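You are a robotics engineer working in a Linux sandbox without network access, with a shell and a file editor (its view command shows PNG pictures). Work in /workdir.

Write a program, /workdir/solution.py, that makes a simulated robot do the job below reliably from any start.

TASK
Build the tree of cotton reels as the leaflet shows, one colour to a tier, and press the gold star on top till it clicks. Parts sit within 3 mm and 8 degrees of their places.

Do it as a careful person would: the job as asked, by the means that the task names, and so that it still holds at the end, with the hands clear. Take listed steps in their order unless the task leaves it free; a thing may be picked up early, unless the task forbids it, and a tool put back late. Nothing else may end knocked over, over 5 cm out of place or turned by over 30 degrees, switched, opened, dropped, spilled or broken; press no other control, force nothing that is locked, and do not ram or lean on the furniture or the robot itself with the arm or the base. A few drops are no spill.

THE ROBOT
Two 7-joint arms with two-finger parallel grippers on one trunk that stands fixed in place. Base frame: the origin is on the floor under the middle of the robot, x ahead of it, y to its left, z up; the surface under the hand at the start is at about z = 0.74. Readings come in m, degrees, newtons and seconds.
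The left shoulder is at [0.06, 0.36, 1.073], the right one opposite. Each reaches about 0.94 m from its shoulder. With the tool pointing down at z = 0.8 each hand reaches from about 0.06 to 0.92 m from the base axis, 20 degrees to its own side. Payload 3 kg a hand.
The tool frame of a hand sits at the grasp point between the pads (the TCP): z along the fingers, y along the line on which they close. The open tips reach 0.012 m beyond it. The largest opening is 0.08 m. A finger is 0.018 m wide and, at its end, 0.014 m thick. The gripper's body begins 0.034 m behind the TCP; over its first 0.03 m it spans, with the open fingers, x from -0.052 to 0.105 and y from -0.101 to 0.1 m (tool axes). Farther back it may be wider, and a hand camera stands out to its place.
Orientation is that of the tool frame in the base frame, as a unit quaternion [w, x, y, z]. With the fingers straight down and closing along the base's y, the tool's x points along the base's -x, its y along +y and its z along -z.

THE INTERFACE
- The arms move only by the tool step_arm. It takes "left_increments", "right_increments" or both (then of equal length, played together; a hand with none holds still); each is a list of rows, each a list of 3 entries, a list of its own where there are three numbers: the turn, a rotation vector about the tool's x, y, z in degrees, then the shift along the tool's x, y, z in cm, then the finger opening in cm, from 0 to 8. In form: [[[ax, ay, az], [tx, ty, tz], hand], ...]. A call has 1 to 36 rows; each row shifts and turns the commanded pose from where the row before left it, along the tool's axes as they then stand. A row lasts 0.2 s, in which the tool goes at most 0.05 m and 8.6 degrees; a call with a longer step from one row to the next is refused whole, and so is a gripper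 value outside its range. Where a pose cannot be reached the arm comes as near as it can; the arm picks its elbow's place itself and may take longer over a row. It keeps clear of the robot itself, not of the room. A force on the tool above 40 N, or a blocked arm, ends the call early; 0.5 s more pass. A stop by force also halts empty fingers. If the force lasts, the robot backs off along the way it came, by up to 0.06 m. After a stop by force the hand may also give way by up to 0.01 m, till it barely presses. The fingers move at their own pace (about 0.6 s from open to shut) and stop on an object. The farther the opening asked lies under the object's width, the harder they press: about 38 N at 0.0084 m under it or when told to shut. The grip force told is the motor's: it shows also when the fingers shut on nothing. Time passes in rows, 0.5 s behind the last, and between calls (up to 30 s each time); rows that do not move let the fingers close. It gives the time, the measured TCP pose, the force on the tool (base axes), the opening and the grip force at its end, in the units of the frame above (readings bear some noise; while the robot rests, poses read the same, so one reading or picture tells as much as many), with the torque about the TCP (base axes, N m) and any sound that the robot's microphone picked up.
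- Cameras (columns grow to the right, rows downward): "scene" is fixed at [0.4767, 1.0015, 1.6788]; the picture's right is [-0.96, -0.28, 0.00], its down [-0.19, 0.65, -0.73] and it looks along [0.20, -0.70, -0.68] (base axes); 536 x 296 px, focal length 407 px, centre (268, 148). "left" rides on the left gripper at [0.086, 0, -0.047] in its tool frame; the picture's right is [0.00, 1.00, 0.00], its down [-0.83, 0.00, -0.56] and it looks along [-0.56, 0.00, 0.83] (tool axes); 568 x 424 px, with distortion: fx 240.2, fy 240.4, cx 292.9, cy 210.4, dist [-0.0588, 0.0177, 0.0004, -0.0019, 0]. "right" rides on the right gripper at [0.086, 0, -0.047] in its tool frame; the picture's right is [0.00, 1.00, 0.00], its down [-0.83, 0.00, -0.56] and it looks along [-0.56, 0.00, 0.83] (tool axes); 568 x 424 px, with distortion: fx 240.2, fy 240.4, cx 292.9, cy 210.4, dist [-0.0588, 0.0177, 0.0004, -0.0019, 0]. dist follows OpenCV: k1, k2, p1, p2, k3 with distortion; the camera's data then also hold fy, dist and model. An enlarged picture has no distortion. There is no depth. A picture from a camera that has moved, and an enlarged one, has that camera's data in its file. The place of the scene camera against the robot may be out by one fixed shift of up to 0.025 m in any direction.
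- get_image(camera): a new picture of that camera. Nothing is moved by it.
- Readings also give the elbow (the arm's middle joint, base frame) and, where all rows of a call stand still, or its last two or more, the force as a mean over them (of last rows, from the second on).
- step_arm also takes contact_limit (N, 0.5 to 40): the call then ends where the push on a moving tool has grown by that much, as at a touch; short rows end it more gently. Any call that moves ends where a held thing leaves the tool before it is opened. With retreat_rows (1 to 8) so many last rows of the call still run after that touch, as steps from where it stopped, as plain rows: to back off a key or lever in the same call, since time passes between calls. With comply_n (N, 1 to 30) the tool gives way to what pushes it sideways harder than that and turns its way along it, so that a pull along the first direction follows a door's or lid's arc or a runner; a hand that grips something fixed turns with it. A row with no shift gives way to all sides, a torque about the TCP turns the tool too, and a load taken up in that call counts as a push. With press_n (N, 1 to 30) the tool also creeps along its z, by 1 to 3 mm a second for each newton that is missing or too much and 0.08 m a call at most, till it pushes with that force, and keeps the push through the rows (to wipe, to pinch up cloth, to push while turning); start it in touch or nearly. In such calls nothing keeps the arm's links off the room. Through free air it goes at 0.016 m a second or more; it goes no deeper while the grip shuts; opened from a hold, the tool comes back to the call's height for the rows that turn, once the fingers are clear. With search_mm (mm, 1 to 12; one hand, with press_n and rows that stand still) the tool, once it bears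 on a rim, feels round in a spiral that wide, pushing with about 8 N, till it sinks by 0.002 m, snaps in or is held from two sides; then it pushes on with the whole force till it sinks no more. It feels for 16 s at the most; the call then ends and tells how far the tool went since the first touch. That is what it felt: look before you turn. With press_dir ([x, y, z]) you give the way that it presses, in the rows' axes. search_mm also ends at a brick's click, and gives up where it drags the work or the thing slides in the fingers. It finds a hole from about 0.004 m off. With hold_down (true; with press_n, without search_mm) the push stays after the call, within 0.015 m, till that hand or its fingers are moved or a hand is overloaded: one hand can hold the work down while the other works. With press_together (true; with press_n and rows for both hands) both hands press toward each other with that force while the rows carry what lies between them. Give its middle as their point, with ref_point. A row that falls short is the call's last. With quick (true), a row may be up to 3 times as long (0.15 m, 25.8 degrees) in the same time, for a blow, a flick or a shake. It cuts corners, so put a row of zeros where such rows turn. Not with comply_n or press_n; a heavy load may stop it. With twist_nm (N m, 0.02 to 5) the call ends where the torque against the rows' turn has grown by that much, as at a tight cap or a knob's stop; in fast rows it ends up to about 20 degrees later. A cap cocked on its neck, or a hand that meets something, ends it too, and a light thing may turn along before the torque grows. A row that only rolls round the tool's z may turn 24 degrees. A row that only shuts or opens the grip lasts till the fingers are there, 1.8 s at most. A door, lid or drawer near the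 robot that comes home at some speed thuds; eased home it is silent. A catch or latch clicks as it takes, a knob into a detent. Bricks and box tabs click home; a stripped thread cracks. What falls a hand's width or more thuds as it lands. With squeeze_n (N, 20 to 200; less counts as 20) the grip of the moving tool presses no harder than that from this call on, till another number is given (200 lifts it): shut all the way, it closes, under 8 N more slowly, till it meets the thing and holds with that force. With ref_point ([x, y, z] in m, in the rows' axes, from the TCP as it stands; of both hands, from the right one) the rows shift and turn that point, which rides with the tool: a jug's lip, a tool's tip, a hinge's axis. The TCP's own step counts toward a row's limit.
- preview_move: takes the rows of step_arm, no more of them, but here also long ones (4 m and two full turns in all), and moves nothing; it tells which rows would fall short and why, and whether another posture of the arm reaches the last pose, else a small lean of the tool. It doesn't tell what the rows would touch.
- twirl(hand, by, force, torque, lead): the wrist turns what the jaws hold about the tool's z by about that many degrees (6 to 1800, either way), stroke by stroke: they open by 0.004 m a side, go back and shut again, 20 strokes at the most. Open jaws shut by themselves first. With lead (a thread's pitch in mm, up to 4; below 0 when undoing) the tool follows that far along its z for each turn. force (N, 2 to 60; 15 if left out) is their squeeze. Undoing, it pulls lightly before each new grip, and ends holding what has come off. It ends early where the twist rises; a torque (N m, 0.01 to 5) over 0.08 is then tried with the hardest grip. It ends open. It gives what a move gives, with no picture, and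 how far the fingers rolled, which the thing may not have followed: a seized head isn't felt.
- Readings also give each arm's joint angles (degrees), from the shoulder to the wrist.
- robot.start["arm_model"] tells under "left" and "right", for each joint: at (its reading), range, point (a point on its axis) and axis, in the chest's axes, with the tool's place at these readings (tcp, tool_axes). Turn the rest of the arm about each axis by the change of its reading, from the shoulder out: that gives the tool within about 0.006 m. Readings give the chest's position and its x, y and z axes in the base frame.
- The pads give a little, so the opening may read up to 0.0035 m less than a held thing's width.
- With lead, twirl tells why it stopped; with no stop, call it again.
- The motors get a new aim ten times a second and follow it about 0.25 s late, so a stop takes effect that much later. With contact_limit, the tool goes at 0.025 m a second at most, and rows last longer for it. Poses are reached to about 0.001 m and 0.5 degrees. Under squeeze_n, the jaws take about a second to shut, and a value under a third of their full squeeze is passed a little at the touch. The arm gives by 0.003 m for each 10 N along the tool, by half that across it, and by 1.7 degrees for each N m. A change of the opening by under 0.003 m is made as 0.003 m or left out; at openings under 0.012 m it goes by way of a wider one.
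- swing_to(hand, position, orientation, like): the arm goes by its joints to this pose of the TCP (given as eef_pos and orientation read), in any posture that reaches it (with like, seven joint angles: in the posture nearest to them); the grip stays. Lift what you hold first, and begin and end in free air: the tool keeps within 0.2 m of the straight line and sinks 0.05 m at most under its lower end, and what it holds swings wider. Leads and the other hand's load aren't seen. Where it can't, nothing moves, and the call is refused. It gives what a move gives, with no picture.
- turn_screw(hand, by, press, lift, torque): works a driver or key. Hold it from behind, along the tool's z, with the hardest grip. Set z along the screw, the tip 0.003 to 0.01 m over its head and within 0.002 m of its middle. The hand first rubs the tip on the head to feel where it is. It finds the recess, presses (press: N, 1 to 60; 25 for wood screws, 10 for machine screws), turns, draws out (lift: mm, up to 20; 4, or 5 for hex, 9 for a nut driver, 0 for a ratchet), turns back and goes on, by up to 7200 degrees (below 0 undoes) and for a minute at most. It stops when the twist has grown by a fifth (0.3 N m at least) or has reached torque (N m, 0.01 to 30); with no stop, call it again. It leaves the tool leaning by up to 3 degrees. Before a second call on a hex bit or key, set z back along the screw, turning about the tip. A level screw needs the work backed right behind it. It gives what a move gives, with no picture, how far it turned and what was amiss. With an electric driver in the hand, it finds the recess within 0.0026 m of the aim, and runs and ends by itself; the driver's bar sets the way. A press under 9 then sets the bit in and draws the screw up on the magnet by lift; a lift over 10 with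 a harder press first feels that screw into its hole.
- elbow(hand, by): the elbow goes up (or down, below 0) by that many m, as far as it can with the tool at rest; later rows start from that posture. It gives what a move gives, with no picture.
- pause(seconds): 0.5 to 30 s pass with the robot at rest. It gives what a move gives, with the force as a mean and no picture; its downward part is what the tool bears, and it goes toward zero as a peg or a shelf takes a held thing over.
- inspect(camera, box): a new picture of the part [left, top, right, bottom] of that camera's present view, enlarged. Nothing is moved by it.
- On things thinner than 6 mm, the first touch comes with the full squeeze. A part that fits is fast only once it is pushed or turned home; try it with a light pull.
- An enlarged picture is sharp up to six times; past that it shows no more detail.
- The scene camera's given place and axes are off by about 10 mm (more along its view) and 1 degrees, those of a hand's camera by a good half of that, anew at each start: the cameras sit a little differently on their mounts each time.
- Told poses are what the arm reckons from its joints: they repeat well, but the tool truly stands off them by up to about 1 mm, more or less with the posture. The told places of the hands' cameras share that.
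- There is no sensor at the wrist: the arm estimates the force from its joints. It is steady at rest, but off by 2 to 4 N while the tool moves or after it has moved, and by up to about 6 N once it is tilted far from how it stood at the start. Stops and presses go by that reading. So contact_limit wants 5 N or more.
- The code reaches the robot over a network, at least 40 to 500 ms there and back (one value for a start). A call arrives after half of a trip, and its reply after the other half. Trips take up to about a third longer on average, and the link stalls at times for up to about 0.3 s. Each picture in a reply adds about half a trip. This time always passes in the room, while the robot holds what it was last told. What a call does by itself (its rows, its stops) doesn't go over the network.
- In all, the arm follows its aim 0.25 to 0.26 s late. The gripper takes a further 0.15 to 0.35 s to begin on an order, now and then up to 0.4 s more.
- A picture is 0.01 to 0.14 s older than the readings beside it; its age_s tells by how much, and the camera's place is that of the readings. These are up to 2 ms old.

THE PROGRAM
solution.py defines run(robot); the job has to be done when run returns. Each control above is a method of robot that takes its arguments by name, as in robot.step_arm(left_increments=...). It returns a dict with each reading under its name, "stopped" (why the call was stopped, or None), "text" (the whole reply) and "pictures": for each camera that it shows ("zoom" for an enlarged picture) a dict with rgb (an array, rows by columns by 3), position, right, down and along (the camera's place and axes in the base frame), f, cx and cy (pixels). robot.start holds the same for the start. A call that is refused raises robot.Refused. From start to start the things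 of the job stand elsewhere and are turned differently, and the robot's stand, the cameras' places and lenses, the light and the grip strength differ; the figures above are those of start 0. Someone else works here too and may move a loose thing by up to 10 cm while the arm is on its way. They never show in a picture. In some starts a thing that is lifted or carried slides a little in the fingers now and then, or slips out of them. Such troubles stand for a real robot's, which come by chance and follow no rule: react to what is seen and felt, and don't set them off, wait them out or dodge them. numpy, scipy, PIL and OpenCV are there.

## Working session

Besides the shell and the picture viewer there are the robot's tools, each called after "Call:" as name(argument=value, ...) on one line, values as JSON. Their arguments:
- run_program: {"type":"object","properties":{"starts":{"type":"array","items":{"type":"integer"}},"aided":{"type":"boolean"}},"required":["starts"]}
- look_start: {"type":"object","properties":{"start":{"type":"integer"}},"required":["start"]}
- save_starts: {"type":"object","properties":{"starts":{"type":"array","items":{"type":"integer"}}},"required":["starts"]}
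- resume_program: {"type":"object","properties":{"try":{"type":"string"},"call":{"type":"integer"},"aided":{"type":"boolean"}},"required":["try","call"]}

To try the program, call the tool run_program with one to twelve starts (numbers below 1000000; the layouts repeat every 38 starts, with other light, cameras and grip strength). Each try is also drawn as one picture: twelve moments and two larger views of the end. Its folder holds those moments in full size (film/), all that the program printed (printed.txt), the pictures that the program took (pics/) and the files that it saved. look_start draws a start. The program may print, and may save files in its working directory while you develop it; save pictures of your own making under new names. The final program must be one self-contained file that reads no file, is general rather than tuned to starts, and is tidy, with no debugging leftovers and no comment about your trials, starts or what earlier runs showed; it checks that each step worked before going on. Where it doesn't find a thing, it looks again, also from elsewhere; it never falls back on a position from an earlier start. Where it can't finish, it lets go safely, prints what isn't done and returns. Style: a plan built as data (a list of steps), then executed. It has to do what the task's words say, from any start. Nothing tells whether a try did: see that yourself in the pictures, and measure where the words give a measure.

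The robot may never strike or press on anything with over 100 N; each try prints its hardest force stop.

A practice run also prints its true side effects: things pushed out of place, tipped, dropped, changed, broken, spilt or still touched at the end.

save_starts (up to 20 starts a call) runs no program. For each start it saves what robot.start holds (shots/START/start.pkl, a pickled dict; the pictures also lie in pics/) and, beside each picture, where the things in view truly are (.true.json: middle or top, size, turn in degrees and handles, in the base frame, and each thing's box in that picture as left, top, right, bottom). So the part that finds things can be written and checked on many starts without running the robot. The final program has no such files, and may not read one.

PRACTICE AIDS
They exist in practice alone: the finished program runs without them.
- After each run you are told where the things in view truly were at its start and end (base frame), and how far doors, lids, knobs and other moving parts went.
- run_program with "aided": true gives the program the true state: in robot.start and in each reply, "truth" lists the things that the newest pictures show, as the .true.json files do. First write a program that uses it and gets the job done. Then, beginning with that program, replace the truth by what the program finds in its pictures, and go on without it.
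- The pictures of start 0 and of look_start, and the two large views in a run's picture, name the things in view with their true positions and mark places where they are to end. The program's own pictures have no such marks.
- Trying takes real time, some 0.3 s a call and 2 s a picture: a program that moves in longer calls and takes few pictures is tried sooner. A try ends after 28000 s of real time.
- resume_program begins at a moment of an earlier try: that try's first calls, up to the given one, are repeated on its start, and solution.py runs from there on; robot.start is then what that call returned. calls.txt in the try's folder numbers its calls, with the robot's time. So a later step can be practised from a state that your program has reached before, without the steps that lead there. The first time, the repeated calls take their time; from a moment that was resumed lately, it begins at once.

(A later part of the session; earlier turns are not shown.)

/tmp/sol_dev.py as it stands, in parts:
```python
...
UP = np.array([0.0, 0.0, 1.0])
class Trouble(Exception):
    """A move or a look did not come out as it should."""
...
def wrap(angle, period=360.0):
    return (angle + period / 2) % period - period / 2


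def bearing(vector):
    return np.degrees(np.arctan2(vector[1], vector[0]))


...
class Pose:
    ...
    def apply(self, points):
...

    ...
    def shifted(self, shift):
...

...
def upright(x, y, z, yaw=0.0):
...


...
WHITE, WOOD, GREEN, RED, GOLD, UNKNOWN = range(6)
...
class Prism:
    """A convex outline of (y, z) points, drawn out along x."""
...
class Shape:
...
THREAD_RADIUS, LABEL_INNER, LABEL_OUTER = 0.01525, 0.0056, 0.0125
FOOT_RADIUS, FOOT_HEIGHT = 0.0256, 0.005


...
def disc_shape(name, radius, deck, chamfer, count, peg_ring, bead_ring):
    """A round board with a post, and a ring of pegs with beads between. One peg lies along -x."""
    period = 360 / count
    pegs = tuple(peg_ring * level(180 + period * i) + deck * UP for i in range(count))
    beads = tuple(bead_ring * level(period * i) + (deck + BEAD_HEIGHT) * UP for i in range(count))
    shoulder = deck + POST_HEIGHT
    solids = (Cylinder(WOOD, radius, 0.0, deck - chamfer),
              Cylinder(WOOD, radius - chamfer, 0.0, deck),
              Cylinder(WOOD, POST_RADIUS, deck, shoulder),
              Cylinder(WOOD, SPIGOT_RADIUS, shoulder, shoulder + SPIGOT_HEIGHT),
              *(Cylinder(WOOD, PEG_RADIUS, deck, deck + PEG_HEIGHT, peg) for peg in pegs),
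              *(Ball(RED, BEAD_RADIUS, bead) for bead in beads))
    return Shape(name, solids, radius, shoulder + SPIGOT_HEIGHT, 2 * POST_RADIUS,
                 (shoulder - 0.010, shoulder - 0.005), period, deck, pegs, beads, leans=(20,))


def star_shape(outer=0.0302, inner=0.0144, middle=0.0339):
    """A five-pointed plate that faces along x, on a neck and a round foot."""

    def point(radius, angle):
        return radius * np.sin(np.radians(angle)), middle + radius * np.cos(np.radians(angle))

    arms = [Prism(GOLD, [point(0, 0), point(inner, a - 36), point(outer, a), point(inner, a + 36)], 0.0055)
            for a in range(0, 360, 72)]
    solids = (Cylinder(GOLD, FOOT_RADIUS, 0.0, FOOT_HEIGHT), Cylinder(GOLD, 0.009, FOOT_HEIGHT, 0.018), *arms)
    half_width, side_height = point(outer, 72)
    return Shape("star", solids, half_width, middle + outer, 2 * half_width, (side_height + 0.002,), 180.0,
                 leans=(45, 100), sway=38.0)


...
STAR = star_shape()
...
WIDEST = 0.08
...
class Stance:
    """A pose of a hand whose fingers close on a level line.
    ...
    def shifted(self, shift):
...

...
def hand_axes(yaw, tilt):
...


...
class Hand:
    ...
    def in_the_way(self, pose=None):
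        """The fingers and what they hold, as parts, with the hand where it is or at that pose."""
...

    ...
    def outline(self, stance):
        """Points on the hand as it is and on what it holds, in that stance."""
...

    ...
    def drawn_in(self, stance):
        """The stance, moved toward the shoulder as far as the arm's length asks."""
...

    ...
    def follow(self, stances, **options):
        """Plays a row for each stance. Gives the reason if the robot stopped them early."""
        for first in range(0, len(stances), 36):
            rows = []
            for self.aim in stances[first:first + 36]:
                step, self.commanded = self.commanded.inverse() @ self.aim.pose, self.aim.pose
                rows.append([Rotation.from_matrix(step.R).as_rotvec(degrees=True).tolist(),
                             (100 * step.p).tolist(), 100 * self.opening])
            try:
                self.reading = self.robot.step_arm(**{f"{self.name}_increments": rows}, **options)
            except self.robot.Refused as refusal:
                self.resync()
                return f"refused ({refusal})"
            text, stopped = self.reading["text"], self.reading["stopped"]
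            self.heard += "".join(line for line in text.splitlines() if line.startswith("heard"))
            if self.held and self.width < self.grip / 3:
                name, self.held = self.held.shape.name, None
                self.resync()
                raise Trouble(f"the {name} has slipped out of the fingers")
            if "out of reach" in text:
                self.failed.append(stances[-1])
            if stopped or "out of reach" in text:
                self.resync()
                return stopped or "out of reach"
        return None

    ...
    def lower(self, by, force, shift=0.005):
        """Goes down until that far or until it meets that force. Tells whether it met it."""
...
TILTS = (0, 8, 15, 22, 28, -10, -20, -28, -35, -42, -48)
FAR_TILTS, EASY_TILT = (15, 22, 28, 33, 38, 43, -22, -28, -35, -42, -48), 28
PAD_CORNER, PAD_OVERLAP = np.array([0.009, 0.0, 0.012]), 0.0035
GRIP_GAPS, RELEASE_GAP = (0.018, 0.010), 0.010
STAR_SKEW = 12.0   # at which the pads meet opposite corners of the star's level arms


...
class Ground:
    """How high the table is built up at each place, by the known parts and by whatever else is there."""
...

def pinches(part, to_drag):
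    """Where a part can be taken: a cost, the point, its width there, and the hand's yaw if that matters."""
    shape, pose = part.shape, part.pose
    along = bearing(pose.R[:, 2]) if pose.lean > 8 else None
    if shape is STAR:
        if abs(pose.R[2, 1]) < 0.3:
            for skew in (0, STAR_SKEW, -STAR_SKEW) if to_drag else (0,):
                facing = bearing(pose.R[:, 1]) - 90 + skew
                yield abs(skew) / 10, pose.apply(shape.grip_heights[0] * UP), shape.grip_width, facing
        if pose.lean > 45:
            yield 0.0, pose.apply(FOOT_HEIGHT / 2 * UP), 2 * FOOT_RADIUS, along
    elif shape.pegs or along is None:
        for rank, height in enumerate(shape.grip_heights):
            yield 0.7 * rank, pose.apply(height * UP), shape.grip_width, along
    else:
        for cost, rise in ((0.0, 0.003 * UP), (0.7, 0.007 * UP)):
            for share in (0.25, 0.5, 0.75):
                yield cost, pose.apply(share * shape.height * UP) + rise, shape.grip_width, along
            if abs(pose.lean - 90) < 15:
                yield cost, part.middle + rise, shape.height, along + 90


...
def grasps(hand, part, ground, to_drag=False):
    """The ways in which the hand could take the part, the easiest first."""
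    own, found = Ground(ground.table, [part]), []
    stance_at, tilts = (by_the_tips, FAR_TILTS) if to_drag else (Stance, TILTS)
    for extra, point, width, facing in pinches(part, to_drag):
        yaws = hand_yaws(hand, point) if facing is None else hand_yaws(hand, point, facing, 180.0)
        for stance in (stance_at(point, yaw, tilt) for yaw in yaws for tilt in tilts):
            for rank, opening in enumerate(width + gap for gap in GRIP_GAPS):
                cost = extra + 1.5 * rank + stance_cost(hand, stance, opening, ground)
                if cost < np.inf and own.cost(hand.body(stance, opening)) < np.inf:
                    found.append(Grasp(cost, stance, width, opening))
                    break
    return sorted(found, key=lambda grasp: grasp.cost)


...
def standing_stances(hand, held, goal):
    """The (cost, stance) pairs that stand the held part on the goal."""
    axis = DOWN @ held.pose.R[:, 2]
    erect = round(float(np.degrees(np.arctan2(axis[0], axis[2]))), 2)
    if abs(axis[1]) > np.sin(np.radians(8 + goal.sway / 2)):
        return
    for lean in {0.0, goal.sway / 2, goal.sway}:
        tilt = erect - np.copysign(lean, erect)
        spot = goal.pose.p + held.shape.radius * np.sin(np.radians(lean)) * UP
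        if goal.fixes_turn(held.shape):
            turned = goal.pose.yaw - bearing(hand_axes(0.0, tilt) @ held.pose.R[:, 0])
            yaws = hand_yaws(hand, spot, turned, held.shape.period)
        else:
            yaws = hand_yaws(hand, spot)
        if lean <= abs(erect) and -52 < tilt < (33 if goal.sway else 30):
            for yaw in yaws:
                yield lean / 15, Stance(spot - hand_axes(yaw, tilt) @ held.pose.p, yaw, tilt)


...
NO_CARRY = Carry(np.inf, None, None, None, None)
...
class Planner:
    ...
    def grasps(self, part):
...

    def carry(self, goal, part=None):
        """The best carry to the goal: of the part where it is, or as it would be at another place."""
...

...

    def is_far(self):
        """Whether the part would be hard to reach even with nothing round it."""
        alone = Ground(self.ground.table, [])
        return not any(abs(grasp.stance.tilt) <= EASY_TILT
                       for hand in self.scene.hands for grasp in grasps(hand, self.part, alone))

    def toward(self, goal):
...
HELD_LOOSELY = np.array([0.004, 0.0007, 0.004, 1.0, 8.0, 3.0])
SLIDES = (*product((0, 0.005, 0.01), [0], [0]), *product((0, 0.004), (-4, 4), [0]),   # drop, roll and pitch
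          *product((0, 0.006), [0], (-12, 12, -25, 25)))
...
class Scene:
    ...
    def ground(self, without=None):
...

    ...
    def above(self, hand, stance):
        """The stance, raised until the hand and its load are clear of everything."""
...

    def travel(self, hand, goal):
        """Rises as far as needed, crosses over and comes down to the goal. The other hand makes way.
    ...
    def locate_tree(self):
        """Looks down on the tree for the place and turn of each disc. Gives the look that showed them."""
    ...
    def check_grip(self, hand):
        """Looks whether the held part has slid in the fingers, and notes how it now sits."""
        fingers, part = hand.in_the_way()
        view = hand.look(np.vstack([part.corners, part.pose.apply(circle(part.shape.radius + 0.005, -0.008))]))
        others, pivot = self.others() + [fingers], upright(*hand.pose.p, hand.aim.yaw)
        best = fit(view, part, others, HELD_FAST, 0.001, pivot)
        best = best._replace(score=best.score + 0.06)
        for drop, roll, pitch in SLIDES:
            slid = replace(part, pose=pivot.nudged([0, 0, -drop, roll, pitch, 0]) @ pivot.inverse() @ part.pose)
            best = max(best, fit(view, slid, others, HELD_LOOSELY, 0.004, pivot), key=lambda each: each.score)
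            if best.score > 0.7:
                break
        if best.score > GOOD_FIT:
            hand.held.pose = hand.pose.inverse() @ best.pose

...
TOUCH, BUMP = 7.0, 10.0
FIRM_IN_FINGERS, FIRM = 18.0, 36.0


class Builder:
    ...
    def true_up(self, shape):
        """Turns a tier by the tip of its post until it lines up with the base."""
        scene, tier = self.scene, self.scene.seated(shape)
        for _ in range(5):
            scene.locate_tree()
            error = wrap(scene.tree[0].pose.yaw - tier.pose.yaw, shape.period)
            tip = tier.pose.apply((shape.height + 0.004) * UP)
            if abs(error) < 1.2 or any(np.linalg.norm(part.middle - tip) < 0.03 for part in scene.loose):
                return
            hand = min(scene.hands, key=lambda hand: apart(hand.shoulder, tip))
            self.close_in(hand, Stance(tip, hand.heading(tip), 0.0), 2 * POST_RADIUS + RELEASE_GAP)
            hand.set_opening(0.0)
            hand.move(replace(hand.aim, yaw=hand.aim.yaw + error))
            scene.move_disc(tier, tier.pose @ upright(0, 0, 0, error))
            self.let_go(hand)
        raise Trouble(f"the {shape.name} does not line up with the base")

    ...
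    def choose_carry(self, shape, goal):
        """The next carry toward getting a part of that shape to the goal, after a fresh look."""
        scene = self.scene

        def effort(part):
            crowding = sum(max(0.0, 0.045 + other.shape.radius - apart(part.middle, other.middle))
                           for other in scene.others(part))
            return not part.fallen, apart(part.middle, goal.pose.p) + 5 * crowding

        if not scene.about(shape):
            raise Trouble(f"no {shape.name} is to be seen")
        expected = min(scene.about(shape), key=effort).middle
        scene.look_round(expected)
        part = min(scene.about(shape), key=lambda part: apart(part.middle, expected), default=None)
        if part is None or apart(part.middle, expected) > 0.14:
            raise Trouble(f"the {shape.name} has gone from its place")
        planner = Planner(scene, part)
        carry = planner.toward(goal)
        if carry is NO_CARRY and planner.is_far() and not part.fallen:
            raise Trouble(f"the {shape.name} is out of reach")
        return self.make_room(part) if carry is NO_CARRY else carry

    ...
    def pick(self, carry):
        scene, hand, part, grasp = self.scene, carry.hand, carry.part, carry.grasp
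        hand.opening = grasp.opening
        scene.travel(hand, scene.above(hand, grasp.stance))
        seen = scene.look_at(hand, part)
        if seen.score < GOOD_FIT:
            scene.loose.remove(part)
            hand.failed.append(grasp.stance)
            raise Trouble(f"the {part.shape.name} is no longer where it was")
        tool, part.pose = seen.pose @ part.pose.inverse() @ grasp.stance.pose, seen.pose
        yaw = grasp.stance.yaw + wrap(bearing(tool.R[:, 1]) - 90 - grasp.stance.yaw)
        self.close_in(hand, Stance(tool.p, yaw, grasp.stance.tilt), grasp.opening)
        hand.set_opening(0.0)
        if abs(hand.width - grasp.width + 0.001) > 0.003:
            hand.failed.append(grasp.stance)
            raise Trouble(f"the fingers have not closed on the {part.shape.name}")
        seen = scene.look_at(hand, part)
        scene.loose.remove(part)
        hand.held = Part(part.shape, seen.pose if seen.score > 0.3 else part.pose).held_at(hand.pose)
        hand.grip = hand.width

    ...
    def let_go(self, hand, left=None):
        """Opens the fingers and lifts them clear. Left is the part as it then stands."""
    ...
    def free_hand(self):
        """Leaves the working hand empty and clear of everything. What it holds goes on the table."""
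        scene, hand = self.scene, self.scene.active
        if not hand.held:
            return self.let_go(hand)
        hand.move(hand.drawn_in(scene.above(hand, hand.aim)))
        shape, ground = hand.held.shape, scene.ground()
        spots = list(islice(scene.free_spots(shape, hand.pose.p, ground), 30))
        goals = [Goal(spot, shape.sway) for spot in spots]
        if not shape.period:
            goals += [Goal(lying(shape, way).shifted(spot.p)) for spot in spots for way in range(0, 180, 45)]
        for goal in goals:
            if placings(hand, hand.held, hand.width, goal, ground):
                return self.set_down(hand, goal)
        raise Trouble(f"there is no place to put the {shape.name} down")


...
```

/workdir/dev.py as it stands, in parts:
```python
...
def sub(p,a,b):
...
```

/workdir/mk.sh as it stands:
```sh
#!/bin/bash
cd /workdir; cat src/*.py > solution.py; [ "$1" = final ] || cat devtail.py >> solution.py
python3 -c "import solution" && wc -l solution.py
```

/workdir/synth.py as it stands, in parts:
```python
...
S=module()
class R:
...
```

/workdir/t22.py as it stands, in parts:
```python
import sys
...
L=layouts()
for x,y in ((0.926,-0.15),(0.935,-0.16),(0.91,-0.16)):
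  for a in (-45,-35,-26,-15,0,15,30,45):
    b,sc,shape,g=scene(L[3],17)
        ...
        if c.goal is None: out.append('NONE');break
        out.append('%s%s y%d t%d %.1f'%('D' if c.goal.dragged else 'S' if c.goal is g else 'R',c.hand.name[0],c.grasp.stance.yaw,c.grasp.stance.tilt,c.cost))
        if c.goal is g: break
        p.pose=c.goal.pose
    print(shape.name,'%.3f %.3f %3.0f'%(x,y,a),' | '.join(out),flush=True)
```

```bash
cd /workdir && python3 - <<'E'
from dev import *
sub('50','''            if self.held and self.width < self.grip / 3:
''','''            if self.held and (self.width < self.grip / 3 or "left the tool" in text):
''')
sub('70','''        best = best._replace(score=best.score + 0.06)
''','''        best = best._replace(score=best.score * BENEFIT_OF_DOUBT)
''')
sub('70','''SLIDES = (''','''BENEFIT_OF_DOUBT = 1.25              # how much better a slid part has to fit than one that is held fast
SLIDES = (''')
sub('20','''FOOT_RADIUS, FOOT_HEIGHT = 0.0256, 0.005
''','''FOOT_RADIUS, FOOT_HEIGHT, STAR_THICKNESS = 0.0256, 0.005, 0.011
''')
sub('20','''    arms = [Prism(GOLD, [point(0, 0), point(inner, a - 36), point(outer, a), point(inner, a + 36)], 0.0055)
''','''    arms = [Prism(GOLD, [point(0, 0), point(inner, a - 36), point(outer, a), point(inner, a + 36)], STAR_THICKNESS / 2)
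''')
sub('20','''period, deck, pegs, beads, leans=(20,))''','''period, deck, pegs, beads, leans=(20,), sway=20.0)''')
sub('60','''STAR_SKEW = 12.0   # at which the pads meet opposite corners of the star's level arms
''','')
sub('60','''GRIP_GAPS, RELEASE_GAP = (0.018, 0.010), 0.010
''','''GRIP_GAPS, DRAG_GAPS, RELEASE_GAP = (0.018, 0.010), (0.026, 0.018, 0.010), 0.010
''')
sub('60','''-22, -28, -35, -42, -48), 28
''','''-22, -28, -35, -42, -48), 22
''')
sub('60','''def pinches(part, to_drag):
    """Where a part can be taken: a cost, the point, its width there, and the hand's yaw if that matters."""
    shape, pose = part.shape, part.pose
    along = bearing(pose.R[:, 2]) if pose.lean > 8 else None
    if shape is STAR:
        if abs(pose.R[2, 1]) < 0.3:
            for skew in (0, STAR_SKEW, -STAR_SKEW) if to_drag else (0,):
                facing = bearing(pose.R[:, 1]) - 90 + skew
                yield abs(skew) / 10, pose.apply(shape.grip_heights[0] * UP), shape.grip_width, facing
        if pose.lean > 45:
            yield 0.0, pose.apply(FOOT_HEIGHT / 2 * UP), 2 * FOOT_RADIUS, along
    elif''','''def star_pinches(pose, to_drag):
    """The star is taken across its level arms, by its faces, or, where it lies, by its foot.

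    Taken askew by the faces of one arm, it swivels into line with the pads; that is good enough to drag it.
    """
    by_faces, by_arms = bearing(pose.R[:, 0]) - 90, bearing(pose.R[:, 1]) - 90
    height = STAR.grip_heights[0] - (0.003 if to_drag else 0.0)
    if abs(pose.R[2, 1]) < 0.3:
        yield 0.0, pose.apply(height * UP), STAR.grip_width, by_arms
    if abs(pose.R[2, 0]) < 0.3 and to_drag:
        for aside, skew in product((-0.016, 0.016), (0, 22, -22, 45, -45)):
            yield 1.0 + abs(skew) / 30, pose.apply([0.0, aside, height - 0.004]), STAR_THICKNESS, by_faces + skew
    elif abs(pose.R[2, 0]) < 0.3:
        yield 1.0, pose.apply((height - 0.004) * UP), STAR_THICKNESS, by_faces
    if pose.lean > 45:
        yield 0.0, pose.apply(FOOT_HEIGHT / 2 * UP), 2 * FOOT_RADIUS, bearing(pose.R[:, 2])


def pinches(part, to_drag):
    """Where a part can be taken: a cost, the point, its width there, and the hand's yaw if that matters."""
    shape, pose = part.shape, part.pose
    along = bearing(pose.R[:, 2]) if pose.lean > 8 else None
    if shape is STAR:
        yield from star_pinches(pose, to_drag)
    elif''')
sub('60','''    stance_at, tilts = (by_the_tips, FAR_TILTS) if to_drag else (Stance, TILTS)
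''','''    stance_at, tilts, gaps = (by_the_tips, FAR_TILTS, DRAG_GAPS) if to_drag else (Stance, TILTS, GRIP_GAPS)
''')
sub('60','''enumerate(width + gap for gap in GRIP_GAPS):''','''enumerate(min(width + gap, WIDEST) for gap in gaps):''')
sub('60','''        if lean <= abs(erect) and -52 < tilt < (33 if goal.sway else 30):
            for yaw in yaws:
                yield lean / 15, Stance(spot - hand_axes(yaw, tilt) @ held.pose.p, yaw, tilt)
''','''        if lean <= abs(erect) and -56 < tilt < 42:
            cost = lean / 15 + max(0.0, tilt - 30, -50 - tilt)
            for yaw in yaws:
                yield cost, Stance(spot - hand_axes(yaw, tilt) @ held.pose.p, yaw, tilt)
''')
sub('60','''    def is_far(self):
        """Whether the part would be hard to reach even with nothing round it."""
        alone = Ground(self.ground.table, [])
        return not any(abs(grasp.stance.tilt) <= EASY_TILT
                       for hand in self.scene.hands for grasp in grasps(hand, self.part, alone))
''','''    def grasps_alone(self, to_drag):
        """The grasps that there would be with nothing round the part."""
        alone = Ground(self.ground.table, [])
        return [grasp for hand in self.scene.hands for grasp in grasps(hand, self.part, alone, to_drag)]

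    def is_far(self):
        return all(abs(grasp.stance.tilt) > EASY_TILT for grasp in self.grasps_alone(to_drag=False))

    def is_beyond_reach(self):
        return not (self.grasps_alone(to_drag=False) or self.grasps_alone(to_drag=True))
''')
sub('80','''        if carry is NO_CARRY and planner.is_far() and not part.fallen:
''','''        if carry is NO_CARRY and planner.is_beyond_reach():
''')
sub('80','''        for _ in range(5):
            scene.locate_tree()
            error = wrap(scene.tree[0].pose.yaw - tier.pose.yaw, shape.period)
            tip = tier.pose.apply((shape.height + 0.004) * UP)
            if abs(error) < 1.2 or any(np.linalg.norm(part.middle - tip) < 0.03 for part in scene.loose):
                return
''','''        for allowed in np.linspace(0.0011, 0.0023, 5):
            scene.locate_tree()
            error = wrap(scene.tree[0].pose.yaw - tier.pose.yaw, shape.period)
            pegs_off = np.radians(abs(error)) * np.hypot(*shape.pegs[0][:2])
            tip = tier.pose.apply((shape.height + 0.004) * UP)
            if pegs_off < allowed or any(np.linalg.norm(part.middle - tip) < 0.03 for part in scene.loose):
                return
''')
sub('80','''yaw=hand.aim.yaw + error))''','''yaw=hand.aim.yaw + error + np.copysign(WRIST_PLAY, error)))''')
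sub('80','''FIRM_IN_FINGERS, FIRM = 18.0, 36.0
''','''FIRM_IN_FINGERS, FIRM = 18.0, 36.0
WRIST_PLAY = 0.7
''')
sub('80','''        raise Trouble(f"there is no place to put the {shape.name} down")
''','''        self.lay_down(hand, next(iter(spots), upright(*hand.pose.p)))

    def lay_down(self, hand, spot):
        """Lowers the held part over the spot, however it sits in the fingers, and lets go where it touches."""
        scene, part = self.scene, hand.in_the_way()[1]
        scene.travel(hand, hand.drawn_in(scene.above(hand, hand.aim.shifted((spot.p - part.middle) * [1, 1, 0]))))
        hand.lower(hand.outline(hand.aim)[:, 2].min() - scene.table, TOUCH)
        self.let_go(hand)
''')
E
./mk.sh; awk 'length>120 {print FILENAME":"FNR": "length}' src/*.py; sed -i 's/((0.926,-0.15),(0.935,-0.16),(0.91,-0.16))/((0.926,-0.15),(0.94,-0.16),(0.893,-0.056))/; s/(-45,-35,-26,-15,0,15,30,45)/(-90,-65,-45,-26,-15,0,15,30,45,65)/' t22.py; python3 - <<'E'
s=open('/workdir/t22.py').read()
s=s.replace("        p.pose=c.goal.pose\n","        p.pose=c.goal.pose\n        if c.goal.dragged and c.grasp.width<0.015: p.pose=S.upright(*p.pose.p,c.grasp.stance.yaw+90)\n").replace("'%s%s y%d t%d %.1f'%(","'%s%s%s y%d t%d %.1f'%('f' if c.grasp.width<0.015 else '',")
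open('/workdir/t22.py','w').write(s)
E
python3 t22.py
```

```text
1918 solution.py
star 0.926 -0.150 -90 fDr y0 t33 0.1 | fRr y0 t22 14.8 | fRr y90 t0 2.3 | Sl y0 t0 0.3
star 0.926 -0.150 -65 fDr y25 t33 -0.0 | fRr y25 t15 11.6 | fRr y90 t0 2.3 | Sl y0 t0 0.3
star 0.926 -0.150 -45 fDr y23 t33 0.8 | fRr y23 t15 11.8 | fRr y90 t0 2.3 | Sl y0 t0 0.3
star 0.926 -0.150 -26 fDr y19 t33 1.6 | fRr y19 t15 12.3 | fRr y90 t0 2.3 | Sl y0 t0 0.3
star 0.926 -0.150 -15 Dr y165 t-48 0.4 | Rr y-15 t22 4.3 | Sr y0 t22 2.5
star 0.926 -0.150   0 Dr y0 t38 -0.3 | Sr y0 t22 2.4
star 0.926 -0.150  15 Dr y15 t38 -0.1 | Rr y15 t22 4.2 | Sr y0 t22 2.6
star 0.926 -0.150  30 Dr y30 t38 -0.2 | Rr y30 t15 6.0 | Sr y0 t22 2.5
star 0.926 -0.150  45 fDr y0 t33 1.9 | fRr y0 t22 14.8 | fRr y90 t0 2.3 | Sl y0 t0 0.3
star 0.926 -0.150  65 fDr y-3 t33 1.0 | fRr y177 t-20 14.9 | Sl y0 t0 0.4
star 0.940 -0.160 -90 fDr y0 t38 0.5 | fRr y0 t22 15.1 | fRr y90 t8 2.7 | Sl y0 t0 0.3
star 0.940 -0.160 -65 fDr y25 t38 0.5 | fRr y25 t22 12.0 | fRr y90 t8 2.7 | Sl y0 t0 0.3
star 0.940 -0.160 -45 fDr y23 t38 1.3 | fRr y23 t22 12.2 | fRr y90 t8 2.7 | Sl y0 t0 0.3
star 0.940 -0.160 -26 fDr y19 t38 2.1 | fRr y19 t22 12.6 | fRr y90 t8 2.7 | Sl y0 t0 0.3
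star 0.940 -0.160 -15 fDr y30 t43 6.6 | fRr y29 t22 11.5 | fRr y90 t8 2.7 | Sl y0 t0 0.3
star 0.940 -0.160   0 NONE
star 0.940 -0.160  15 NONE
star 0.940 -0.160  30 NONE
star 0.940 -0.160  45 fDr y180 t-42 3.3 | fRr y0 t28 15.5 | fRr y90 t0 2.3 | Sl y0 t0 0.3
star 0.940 -0.160  65 fDr y-3 t38 1.5 | fRr y177 t-28 15.3 | Sl y0 t0 0.4
star 0.893 -0.056 -90 fDr y0 t28 0.2 | fRr y0 t15 14.7 | fRr y90 t0 2.3 | Sl y0 t0 0.3
star 0.893 -0.056 -65 fDr y25 t33 -0.4 | fRr y25 t15 11.3 | fRr y90 t0 2.3 | Sl y0 t0 0.3
star 0.893 -0.056 -45 fDr y45 t38 0.3 | fRr y45 t15 9.2 | fRr y90 t0 2.3 | Sl y0 t0 0.3
star 0.893 -0.056 -26 fDr y42 t38 1.1 | fRr y42 t15 9.5 | fRr y90 t0 2.3 | Sl y0 t0 0.3
star 0.893 -0.056 -15 fDr y30 t33 1.6 | fRr y29 t15 10.8 | fRr y90 t0 2.3 | Sl y0 t0 0.3
star 0.893 -0.056   0 Dr y0 t38 -0.3 | Sr y0 t22 2.5
star 0.893 -0.056  15 Dr y15 t33 -0.7 | Rr y15 t15 3.7 | Sr y0 t22 2.5
star 0.893 -0.056  30 Dr y30 t38 -0.6 | Rr y30 t15 5.6 | Sr y0 t22 2.5
star 0.893 -0.056  45 Dr y45 t38 -0.1 | Rr y45 t15 7.8 | Sr y0 t22 2.5
star 0.893 -0.056  65 fDr y20 t28 1.4 | fRr y19 t15 11.9 | fRr y90 t0 2.3 | Sl y0 t0 0.3
```

```bash
cd /workdir && python3 - <<'E'
from dev import *
sub('80','''        if abs(hand.width - grasp.width + 0.001) > 0.003:
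''','''        if not (hand.width > 0.006 if carry.goal.dragged else abs(hand.width - grasp.width + 0.001) < 0.003):
''')
E
echo "FIRM_IN_FINGERS = 6.0  # dev: leave the click to press_star" >> devtail.py; ./mk.sh; grep -h -A3 "'contact_limit': 18" runs/017*/trace.txt | grep "contact_limit': 18" | cut -c1-200; grep -h "heard" runs/017*/trace.txt | grep -v thud | cut -c1-170 | head -14
```

```text
1919 solution.py
   #703 t998.4 r rows 5 {'contact_limit': 18.0} -> [0.7453, 0.1203, 0.9587] F[-0.7, -2.7, 10.5] w0.0573 q[36, 51, 3, 64, -28, 45, 55] ['heard: snap']
   #849 t1231.4 l rows 5 {'contact_limit': 18.0} -> [0.7452, 0.1203, 0.9581] F[-1.6, 0.3, 12.3] w0.0574 q[21, 38, -2, 80, 2, 62, 16] ['heard: snap']
   #619 t1045.3 r rows 5 {'contact_limit': 18.0} -> [0.7443, 0.1229, 0.9577] F[-1.1, 1.7, 12.2] w0.0580 q[41, 54, -6, 58, -11, 50, 44] ['heard: snap']
   #779 t1299.9 r rows 5 {'contact_limit': 18.0} -> [0.7424, 0.1239, 0.9582] F[-0.1, -1.6, 11.5] w0.0574 q[32, 54, 10, 58, -26, 53, 50] ['heard: snap']
   #587 t825.4 r rows 5 {'contact_limit': 18.0} -> [0.7436, 0.1208, 0.9593] F[-1.9, -1.7, 10.9] w0.0577 q[45, 51, -12, 66, -13, 41, 47] ['heard: snap']
   #703 t998.4 r rows 5 {'contact_limit': 18.0} -> [0.7453, 0.1203, 0.9587] F[-0.7, -2.7, 10.5] w0.0573 q[36, 51, 3, 64, -28, 45, 55] ['heard: snap']
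   #730 t1038.7 r rows 8 {'contact_limit': 7.0} -> [0.7439, 0.1206, 0.9579] F[1.7, -2.3, 1.8] w0.0573 q[33, 54, 7, 58, -24, 53, 49] ['heard: snap', "stopped in row 8 (rig
   #621 t991.9 r rows 8 {'contact_limit': 7.0} -> [0.7458, 0.1215, 0.9578] F[-1.5, 1.6, -0.1] w0.0578 q[51, 57, -24, 57, 8, 52, 36] ['heard: snap', "stopped in row 8 (rig
   #849 t1231.4 l rows 5 {'contact_limit': 18.0} -> [0.7452, 0.1203, 0.9581] F[-1.6, 0.3, 12.3] w0.0574 q[21, 38, -2, 80, 2, 62, 16] ['heard: snap']
   #607 t895.9 r rows 8 {'contact_limit': 7.0} -> [0.7433, 0.121, 0.9567] F[0.8, -0.7, 1.0] w0.0577 q[48, 55, -19, 58, 2, 51, 38] ['heard: snap', "stopped in row 8 (right
   #619 t1045.3 r rows 5 {'contact_limit': 18.0} -> [0.7443, 0.1229, 0.9577] F[-1.1, 1.7, 12.2] w0.0580 q[41, 54, -6, 58, -11, 50, 44] ['heard: snap']
   #741 t1267.3 r rows 8 {'contact_limit': 7.0} -> [0.7464, 0.1215, 0.957] F[2.1, 1.7, 0.3] w0.0578 q[37, 54, 0, 57, -18, 52, 47] ['heard: snap', "stopped in row 8 (right
   #634 t925.3 r rows 8 {'contact_limit': 7.0} -> [0.7428, 0.1204, 0.9579] F[-3.6, -0.8, 0.8] w0.0575 q[31, 53, 10, 60, -27, 52, 48] ['heard: snap', "stopped in row 8 (ri
   #779 t1299.9 r rows 5 {'contact_limit': 18.0} -> [0.7424, 0.1239, 0.9582] F[-0.1, -1.6, 11.5] w0.0574 q[32, 54, 10, 58, -26, 53, 50] ['heard: snap']
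   #587 t825.4 r rows 5 {'contact_limit': 18.0} -> [0.7436, 0.1208, 0.9593] F[-1.9, -1.7, 10.9] w0.0577 q[45, 51, -12, 66, -13, 41, 47] ['heard: snap']
```

Call:
run_program(starts=[51,23,27,28,29,30,31,33])

```text
start 51: the program ran to its end; ended at 1357 s after 690 calls; force stops 0; side effects: none; picture: runs/018_start51/film.png
truly, at the start (base frame, m): tree base middle [0.747, 0.12, 0.779], turned -90.0 degrees; green cotton reel middle [0.589, 0.421, 0.762], turned -52.0 degrees; green cotton reel middle [0.6, 0.344, 0.762], turned -26.0 degrees; green cotton reel middle [0.584, 0.227, 0.762], turned 20.0 degrees; green cotton reel middle [0.69, 0.414, 0.762], turned 59.0 degrees; green cotton reel middle [0.695, 0.334, 0.762], turned 118.0 degrees; green cotton reel middle [0.619, 0.283, 0.762], turned 112.0 degrees; green cotton reel middle [0.745, 0.398, 0.762], turned 169.0 degrees; large round tier middle [0.856, 0.321, 0.772], turned -75.0 degrees; red cotton reel middle [0.611, -0.173, 0.762], turned -125.0 degrees; red cotton reel middle [0.593, -0.101, 0.762], turned -50.0 degrees; red cotton reel middle [0.612, -0.037, 0.762], turned -50.0 degrees; red cotton reel middle [0.674, -0.164, 0.762], turned 12.0 degrees; red cotton reel middle [0.679, -0.101, 0.762], turned 24.0 degrees; small round tier middle [0.879, -0.039, 0.772], turned -86.0 degrees; white cotton reel middle [0.745, -0.027, 0.762], turned 93.0 degrees
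truly, at the end (base frame, m): tree base middle [0.745, 0.121, 0.779], turned -90.0 degrees; green cotton reel middle [0.669, 0.121, 0.784], turned -83.0 degrees; green cotton reel middle [0.697, 0.18, 0.784], turned -54.0 degrees; green cotton reel middle [0.813, 0.088, 0.784], turned -41.0 degrees; green cotton reel middle [0.698, 0.062, 0.784], turned 58.0 degrees; green cotton reel middle [0.813, 0.154, 0.784], turned 103.0 degrees; green cotton reel middle [0.762, 0.047, 0.784], turned 142.0 degrees; green cotton reel middle [0.761, 0.195, 0.784], turned 168.0 degrees; large round tier middle [0.745, 0.121, 0.839], turned -90.0 degrees; red cotton reel middle [0.688, 0.121, 0.837], turned -82.0 degrees; red cotton reel middle [0.727, 0.174, 0.837], turned -51.0 degrees; red cotton reel middle [0.79, 0.154, 0.837], turned -5.0 degrees; red cotton reel middle [0.728, 0.067, 0.837], turned 26.0 degrees; red cotton reel middle [0.79, 0.089, 0.837], turned 22.0 degrees; small round tier middle [0.745, 0.121, 0.891], turned -90.0 degrees; white cotton reel middle [0.762, 0.09, 0.889], turned 94.0 degrees
calls 690 cpu 64.790772393

start 23: the program ran to its end; ended at 1131 s after 666 calls; force stops 0; side effects: none; picture: runs/018_start23/film.png
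truly, at the start (base frame, m): tree base middle [0.747, 0.12, 0.779], turned -90.0 degrees; green cotton reel middle [0.618, 0.408, 0.762], turned -59.0 degrees; green cotton reel middle [0.606, 0.342, 0.762], turned -16.0 degrees; green cotton reel middle [0.622, 0.283, 0.762], turned -15.0 degrees; green cotton reel middle [0.684, 0.4, 0.762], turned 49.0 degrees; green cotton reel middle [0.588, 0.227, 0.762], turned 79.0 degrees; green cotton reel middle [0.694, 0.264, 0.762], turned 126.0 degrees; green cotton reel middle [0.698, 0.333, 0.762], turned 167.0 degrees; large round tier middle [0.857, 0.325, 0.772], turned -78.0 degrees; red cotton reel middle [0.599, -0.156, 0.762], turned -116.0 degrees; red cotton reel middle [0.623, -0.086, 0.762], turned -87.0 degrees; red cotton reel middle [0.599, 0.036, 0.762], turned -73.0 degrees; red cotton reel middle [0.661, -0.17, 0.762], turned -3.0 degrees; red cotton reel middle [0.738, -0.032, 0.762], turned -6.0 degrees; small round tier middle [0.865, -0.035, 0.772], turned -70.0 degrees; white cotton reel middle [0.711, -0.094, 0.762], turned 114.0 degrees
truly, at the end (base frame, m): tree base middle [0.744, 0.121, 0.779], turned -90.0 degrees; green cotton reel middle [0.668, 0.122, 0.784], turned -134.0 degrees; green cotton reel middle [0.697, 0.181, 0.784], turned 13.0 degrees; green cotton reel middle [0.761, 0.048, 0.784], turned 0.0 degrees; green cotton reel middle [0.696, 0.062, 0.784], turned 33.0 degrees; green cotton reel middle [0.812, 0.088, 0.784], turned 19.0 degrees; green cotton reel middle [0.812, 0.154, 0.784], turned 80.0 degrees; green cotton reel middle [0.761, 0.195, 0.784], turned 106.0 degrees; large round tier middle [0.744, 0.121, 0.839], turned -90.0 degrees; red cotton reel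 middle [0.727, 0.068, 0.837], turned -41.0 degrees; red cotton reel middle [0.687, 0.121, 0.837], turned -9.0 degrees; red cotton reel middle [0.789, 0.154, 0.837], turned -87.0 degrees; red cotton reel middle [0.727, 0.175, 0.837], turned 25.0 degrees; red cotton reel middle [0.789, 0.089, 0.837], turned 8.0 degrees; small round tier middle [0.744, 0.122, 0.891], turned -90.0 degrees; white cotton reel middle [0.762, 0.153, 0.889], turned 53.0 degrees
Trouble: the red reel is no longer where it was
calls 666 cpu 60.082454329

start 27: the program ran to its end; ended at 1228 s after 740 calls; force stops 0; side effects: none; picture: runs/018_start27/film.png
truly, at the start (base frame, m): tree base middle [0.747, 0.12, 0.779], turned -90.0 degrees; green cotton reel middle [0.613, 0.396, 0.762], turned -57.0 degrees; green cotton reel middle [0.605, 0.333, 0.762], turned -16.0 degrees; green cotton reel middle [0.598, 0.24, 0.762], turned 17.0 degrees; green cotton reel middle [0.687, 0.411, 0.762], turned 62.0 degrees; green cotton reel middle [0.687, 0.336, 0.762], turned 87.0 degrees; green cotton reel middle [0.679, 0.277, 0.762], turned 113.0 degrees; green cotton reel middle [0.745, 0.355, 0.762], turned -176.0 degrees; large round tier middle [0.849, 0.315, 0.772], turned -70.0 degrees; red cotton reel middle [0.592, -0.151, 0.762], turned -121.0 degrees; red cotton reel middle [0.589, -0.085, 0.762], turned -87.0 degrees; red cotton reel middle [0.611, -0.017, 0.762], turned -65.0 degrees; red cotton reel middle [0.687, -0.187, 0.762], turned -8.0 degrees; red cotton reel middle [0.749, -0.027, 0.762], turned 18.0 degrees; small round tier middle [0.855, -0.037, 0.772], turned -70.0 degrees; white cotton reel middle [0.651, -0.124, 0.762], turned 77.0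 degrees
truly, at the end (base frame, m): tree base middle [0.744, 0.122, 0.779], turned -90.0 degrees; green cotton reel middle [0.697, 0.063, 0.784], turned -74.0 degrees; green cotton reel middle [0.696, 0.182, 0.784], turned 14.0 degrees; green cotton reel middle [0.812, 0.09, 0.784], turned 16.0 degrees; green cotton reel middle [0.668, 0.123, 0.784], turned -135.0 degrees; green cotton reel middle [0.761, 0.049, 0.784], turned 45.0 degrees; green cotton reel middle [0.812, 0.155, 0.784], turned 158.0 degrees; green cotton reel middle [0.76, 0.196, 0.784], turned 168.0 degrees; large round tier middle [0.744, 0.122, 0.839], turned -90.0 degrees; red cotton reel middle [0.726, 0.069, 0.837], turned -63.0 degrees; red cotton reel middle [0.727, 0.175, 0.837], turned -71.0 degrees; red cotton reel middle [0.788, 0.089, 0.837], turned -36.0 degrees; red cotton reel middle [0.688, 0.122, 0.837], turned 5.0 degrees; red cotton reel middle [0.789, 0.154, 0.837], turned 45.0 degrees; small round tier middle [0.744, 0.122, 0.891], turned -91.0 degrees; white cotton reel middle [0.761, 0.153, 0.889], turned 152.0 degrees
Trouble: the green reel has slipped out of the fingers
Trouble: the red reel has slipped out of the fingers
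calls 740 cpu 91.890275746

start 28: the program ran to its end; ended at 1124 s after 728 calls; force stops 0; side effects: none; picture: runs/018_start28/film.png
truly, at the start (base frame, m): tree base middle [0.747, 0.12, 0.779], turned -90.0 degrees; green cotton reel middle [0.598, 0.41, 0.762], turned -48.0 degrees; green cotton reel middle [0.591, 0.332, 0.762], turned -17.0 degrees; green cotton reel middle [0.621, 0.267, 0.762], turned 25.0 degrees; green cotton reel middle [0.666, 0.394, 0.762], turned 59.0 degrees; green cotton reel middle [0.662, 0.334, 0.762], turned 81.0 degrees; green cotton reel middle [0.685, 0.264, 0.762], turned 119.0 degrees; green cotton reel middle [0.823, 0.423, 0.762], turned 173.0 degrees; large round tier middle [0.845, 0.312, 0.772], turned -82.0 degrees; red cotton reel middle [0.587, -0.173, 0.762], turned -113.0 degrees; red cotton reel middle [0.586, -0.104, 0.762], turned -84.0 degrees; red cotton reel middle [0.601, -0.04, 0.762], turned -32.0 degrees; red cotton reel middle [0.646, -0.188, 0.762], turned -4.0 degrees; red cotton reel middle [0.673, -0.086, 0.762], turned 15.0 degrees; small round tier middle [0.865, -0.035, 0.772], turned -70.0 degrees; white cotton reel middle [0.756, -0.028, 0.762], turned 107.0 degrees
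truly, at the end (base frame, m): tree base middle [0.745, 0.121, 0.779], turned -90.0 degrees; green cotton reel middle [0.698, 0.062, 0.784], turned -53.0 degrees; green cotton reel middle [0.762, 0.195, 0.784], turned -1.0 degrees; green cotton reel middle [0.814, 0.089, 0.784], turned -5.0 degrees; green cotton reel middle [0.697, 0.181, 0.784], turned 45.0 degrees; green cotton reel middle [0.763, 0.048, 0.784], turned 21.0 degrees; green cotton reel middle [0.814, 0.154, 0.784], turned 120.0 degrees; green cotton reel middle [0.669, 0.122, 0.784], turned 115.0 degrees; large round tier middle [0.745, 0.121, 0.839], turned -89.0 degrees; red cotton reel middle [0.689, 0.12, 0.837], turned -68.0 degrees; red cotton reel middle [0.727, 0.175, 0.837], turned -69.0 degrees; red cotton reel middle [0.791, 0.09, 0.837], turned -16.0 degrees; red cotton reel middle [0.729, 0.067, 0.837], turned 10.0 degrees; red cotton reel middle [0.79, 0.155, 0.837], turned 61.0 degrees; small round tier middle [0.746, 0.121, 0.891], turned -90.0 degrees; white cotton reel middle [0.763, 0.152, 0.889], turned 63.0 degrees
Trouble: the green reel is no longer where it was
Trouble: the green reel has slipped out of the fingers
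calls 728 cpu 91.390039261

start 29: the program ran to its end; ended at 1065 s after 634 calls; force stops 0; side effects: none; picture: runs/018_start29/film.png
truly, at the start (base frame, m): tree base middle [0.747, 0.12, 0.779], turned -90.0 degrees; green cotton reel middle [0.594, 0.4, 0.762], turned -44.0 degrees; green cotton reel middle [0.609, 0.325, 0.762], turned -10.0 degrees; green cotton reel middle [0.611, 0.25, 0.762], turned 31.0 degrees; green cotton reel middle [0.672, 0.392, 0.762], turned 68.0 degrees; green cotton reel middle [0.732, 0.329, 0.762], turned 110.0 degrees; green cotton reel middle [0.706, 0.257, 0.762], turned 133.0 degrees; green cotton reel middle [0.746, 0.406, 0.762], turned 177.0 degrees; large round tier middle [0.868, 0.301, 0.772], turned -93.0 degrees; red cotton reel middle [0.741, -0.031, 0.762], turned -91.0 degrees; red cotton reel middle [0.614, -0.097, 0.762], turned -67.0 degrees; red cotton reel middle [0.611, 0.028, 0.762], turned -36.0 degrees; red cotton reel middle [0.588, -0.159, 0.762], turned -19.0 degrees; red cotton reel middle [0.677, -0.098, 0.762], turned 41.0 degrees; small round tier middle [0.889, -0.042, 0.772], turned -80.0 degrees; white cotton reel middle [0.771, -0.095, 0.762], turned 129.0 degrees
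truly, at the end (base frame, m): tree base middle [0.743, 0.122, 0.779], turned -90.0 degrees; green cotton reel middle [0.667, 0.122, 0.784], turned -115.0 degrees; green cotton reel middle [0.759, 0.196, 0.784], turned -10.0 degrees; green cotton reel middle [0.76, 0.048, 0.784], turned 46.0 degrees; green cotton reel middle [0.695, 0.182, 0.784], turned 54.0 degrees; green cotton reel middle [0.811, 0.089, 0.784], turned 49.0 degrees; green cotton reel middle [0.811, 0.155, 0.784], turned 165.0 degrees; green cotton reel middle [0.695, 0.063, 0.784], turned 163.0 degrees; large round tier middle [0.743, 0.122, 0.839], turned -90.0 degrees; red cotton reel middle [0.788, 0.09, 0.837], turned -75.0 degrees; red cotton reel middle [0.726, 0.069, 0.837], turned -68.0 degrees; red cotton reel middle [0.787, 0.155, 0.837], turned -51.0 degrees; red cotton reel middle [0.686, 0.122, 0.837], turned 26.0 degrees; red cotton reel middle [0.725, 0.176, 0.837], turned 40.0 degrees; small round tier middle [0.743, 0.122, 0.891], turned -90.0 degrees; white cotton reel middle [0.76, 0.153, 0.889], turned 55.0 degrees
calls 634 cpu 61.049234321

start 30: the program ran to its end; ended at 1044 s after 689 calls; force stops 0; side effects: none; picture: runs/018_start30/film.png
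truly, at the start (base frame, m): tree base middle [0.747, 0.12, 0.779], turned -90.0 degrees; green cotton reel middle [0.606, 0.397, 0.762], turned -56.0 degrees; green cotton reel middle [0.628, 0.331, 0.762], turned -8.0 degrees; green cotton reel middle [0.608, 0.228, 0.762], turned 26.0 degrees; green cotton reel middle [0.668, 0.396, 0.762], turned 43.0 degrees; green cotton reel middle [0.689, 0.342, 0.762], turned 90.0 degrees; green cotton reel middle [0.677, 0.26, 0.762], turned 122.0 degrees; green cotton reel middle [0.729, 0.397, 0.762], turned 178.0 degrees; large round tier middle [0.845, 0.309, 0.772], turned -78.0 degrees; red cotton reel middle [0.61, -0.196, 0.762], turned -110.0 degrees; red cotton reel middle [0.612, -0.098, 0.762], turned -109.0 degrees; red cotton reel middle [0.611, 0.051, 0.762], turned -44.0 degrees; red cotton reel middle [0.734, -0.025, 0.762], turned 18.0 degrees; red cotton reel middle [0.677, -0.096, 0.762], turned 21.0 degrees; small round tier middle [0.877, -0.032, 0.772], turned -75.0 degrees; white cotton reel middle [0.759, -0.081, 0.762], turned 93.0 degrees
truly, at the end (base frame, m): tree base middle [0.745, 0.121, 0.779], turned -90.0 degrees; green cotton reel middle [0.669, 0.122, 0.784], turned -131.0 degrees; green cotton reel middle [0.762, 0.047, 0.784], turned -10.0 degrees; green cotton reel middle [0.813, 0.089, 0.784], turned 26.0 degrees; green cotton reel middle [0.697, 0.18, 0.784], turned 26.0 degrees; green cotton reel middle [0.762, 0.195, 0.784], turned 165.0 degrees; green cotton reel middle [0.813, 0.154, 0.784], turned 124.0 degrees; green cotton reel middle [0.698, 0.062, 0.784], turned 164.0 degrees; large round tier middle [0.745, 0.121, 0.839], turned -89.0 degrees; red cotton reel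 middle [0.688, 0.12, 0.837], turned -110.0 degrees; red cotton reel middle [0.728, 0.067, 0.837], turned -110.0 degrees; red cotton reel middle [0.79, 0.089, 0.837], turned -88.0 degrees; red cotton reel middle [0.789, 0.154, 0.837], turned -57.0 degrees; red cotton reel middle [0.727, 0.174, 0.837], turned 22.0 degrees; small round tier middle [0.745, 0.121, 0.891], turned -90.0 degrees; white cotton reel middle [0.762, 0.09, 0.889], turned 80.0 degrees
Trouble: the red reel is no longer where it was
Trouble: the white reel has slipped out of the fingers
calls 689 cpu 75.878247463

start 31: the program ran to its end; ended at 1004 s after 666 calls; force stops 0; side effects: none; picture: runs/018_start31/film.png
truly, at the start (base frame, m): tree base middle [0.747, 0.12, 0.779], turned -90.0 degrees; green cotton reel middle [0.586, 0.394, 0.762], turned -53.0 degrees; green cotton reel middle [0.615, 0.334, 0.762], turned -19.0 degrees; green cotton reel middle [0.61, 0.183, 0.762], turned -4.0 degrees; green cotton reel middle [0.67, 0.412, 0.762], turned 74.0 degrees; green cotton reel middle [0.738, 0.338, 0.762], turned 125.0 degrees; green cotton reel middle [0.612, 0.247, 0.762], turned 114.0 degrees; green cotton reel middle [0.735, 0.401, 0.762], turned 173.0 degrees; large round tier middle [0.897, 0.337, 0.772], turned -72.0 degrees; red cotton reel middle [0.624, -0.189, 0.762], turned -128.0 degrees; red cotton reel middle [0.594, -0.09, 0.762], turned -88.0 degrees; red cotton reel middle [0.607, 0.016, 0.762], turned -74.0 degrees; red cotton reel middle [0.681, -0.158, 0.762], turned -6.0 degrees; red cotton reel middle [0.666, -0.105, 0.762], turned 7.0 degrees; small round tier middle [0.877, -0.038, 0.772], turned -74.0 degrees; white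 cotton reel middle [0.731, -0.039, 0.762], turned 93.0 degrees
truly, at the end (base frame, m): tree base middle [0.743, 0.122, 0.779], turned -90.0 degrees; green cotton reel middle [0.695, 0.063, 0.784], turned -68.0 degrees; green cotton reel middle [0.759, 0.196, 0.784], turned -17.0 degrees; green cotton reel middle [0.811, 0.09, 0.784], turned -4.0 degrees; green cotton reel middle [0.667, 0.122, 0.784], turned 45.0 degrees; green cotton reel middle [0.811, 0.155, 0.784], turned 80.0 degrees; green cotton reel middle [0.76, 0.048, 0.784], turned 116.0 degrees; green cotton reel middle [0.695, 0.181, 0.784], turned 158.0 degrees; large round tier middle [0.743, 0.122, 0.839], turned -89.0 degrees; red cotton reel middle [0.686, 0.121, 0.837], turned -143.0 degrees; red cotton reel middle [0.725, 0.175, 0.837], turned -89.0 degrees; red cotton reel middle [0.787, 0.155, 0.837], turned 17.0 degrees; red cotton reel middle [0.727, 0.068, 0.837], turned 9.0 degrees; red cotton reel middle [0.788, 0.09, 0.837], turned 8.0 degrees; small round tier middle [0.743, 0.122, 0.891], turned -88.0 degrees; white cotton reel middle [0.762, 0.092, 0.889], turned 124.0 degrees
calls 666 cpu 60.994910789

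start 33: the program ran to its end; ended at 1106 s after 680 calls; force stops 0; side effects: none; picture: runs/018_start33/film.png
truly, at the start (base frame, m): tree base middle [0.747, 0.12, 0.779], turned -90.0 degrees; green cotton reel middle [0.609, 0.409, 0.762], turned -51.0 degrees; green cotton reel middle [0.61, 0.351, 0.762], turned -13.0 degrees; green cotton reel middle [0.608, 0.247, 0.762], turned 48.0 degrees; green cotton reel middle [0.682, 0.393, 0.762], turned 56.0 degrees; green cotton reel middle [0.674, 0.325, 0.762], turned 83.0 degrees; green cotton reel middle [0.608, 0.174, 0.762], turned 114.0 degrees; green cotton reel middle [0.728, 0.337, 0.762], turned -176.0 degrees; large round tier middle [0.868, 0.328, 0.772], turned -66.0 degrees; red cotton reel middle [0.62, -0.184, 0.762], turned -92.0 degrees; red cotton reel middle [0.583, -0.088, 0.762], turned -79.0 degrees; red cotton reel middle [0.598, -0.013, 0.762], turned -54.0 degrees; red cotton reel middle [0.676, -0.171, 0.762], turned -12.0 degrees; red cotton reel middle [0.662, -0.112, 0.762], turned 0.0 degrees; small round tier middle [0.865, -0.035, 0.772], turned -70.0 degrees; white cotton reel middle [0.752, -0.032, 0.762], turned 90.0 degrees
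truly, at the end (base frame, m): tree base middle [0.744, 0.121, 0.779], turned -90.0 degrees; green cotton reel middle [0.668, 0.122, 0.784], turned -96.0 degrees; green cotton reel middle [0.697, 0.181, 0.784], turned 16.0 degrees; green cotton reel middle [0.812, 0.088, 0.784], turned 44.0 degrees; green cotton reel middle [0.696, 0.062, 0.784], turned 43.0 degrees; green cotton reel middle [0.761, 0.195, 0.784], turned 110.0 degrees; green cotton reel middle [0.812, 0.153, 0.784], turned 128.0 degrees; green cotton reel middle [0.76, 0.047, 0.784], turned 169.0 degrees; large round tier middle [0.744, 0.121, 0.839], turned -91.0 degrees; red cotton reel middle [0.688, 0.123, 0.837], turned -52.0 degrees; red cotton reel middle [0.728, 0.175, 0.837], turned -83.0 degrees; red cotton reel middle [0.79, 0.153, 0.837], turned -87.0 degrees; red cotton reel middle [0.725, 0.068, 0.837], turned -1.0 degrees; red cotton reel middle [0.788, 0.088, 0.837], turned -3.0 degrees; small round tier middle [0.744, 0.122, 0.891], turned -89.0 degrees; white cotton reel middle [0.761, 0.153, 0.889], turned 134.0 degrees
calls 680 cpu 63.941153074
```

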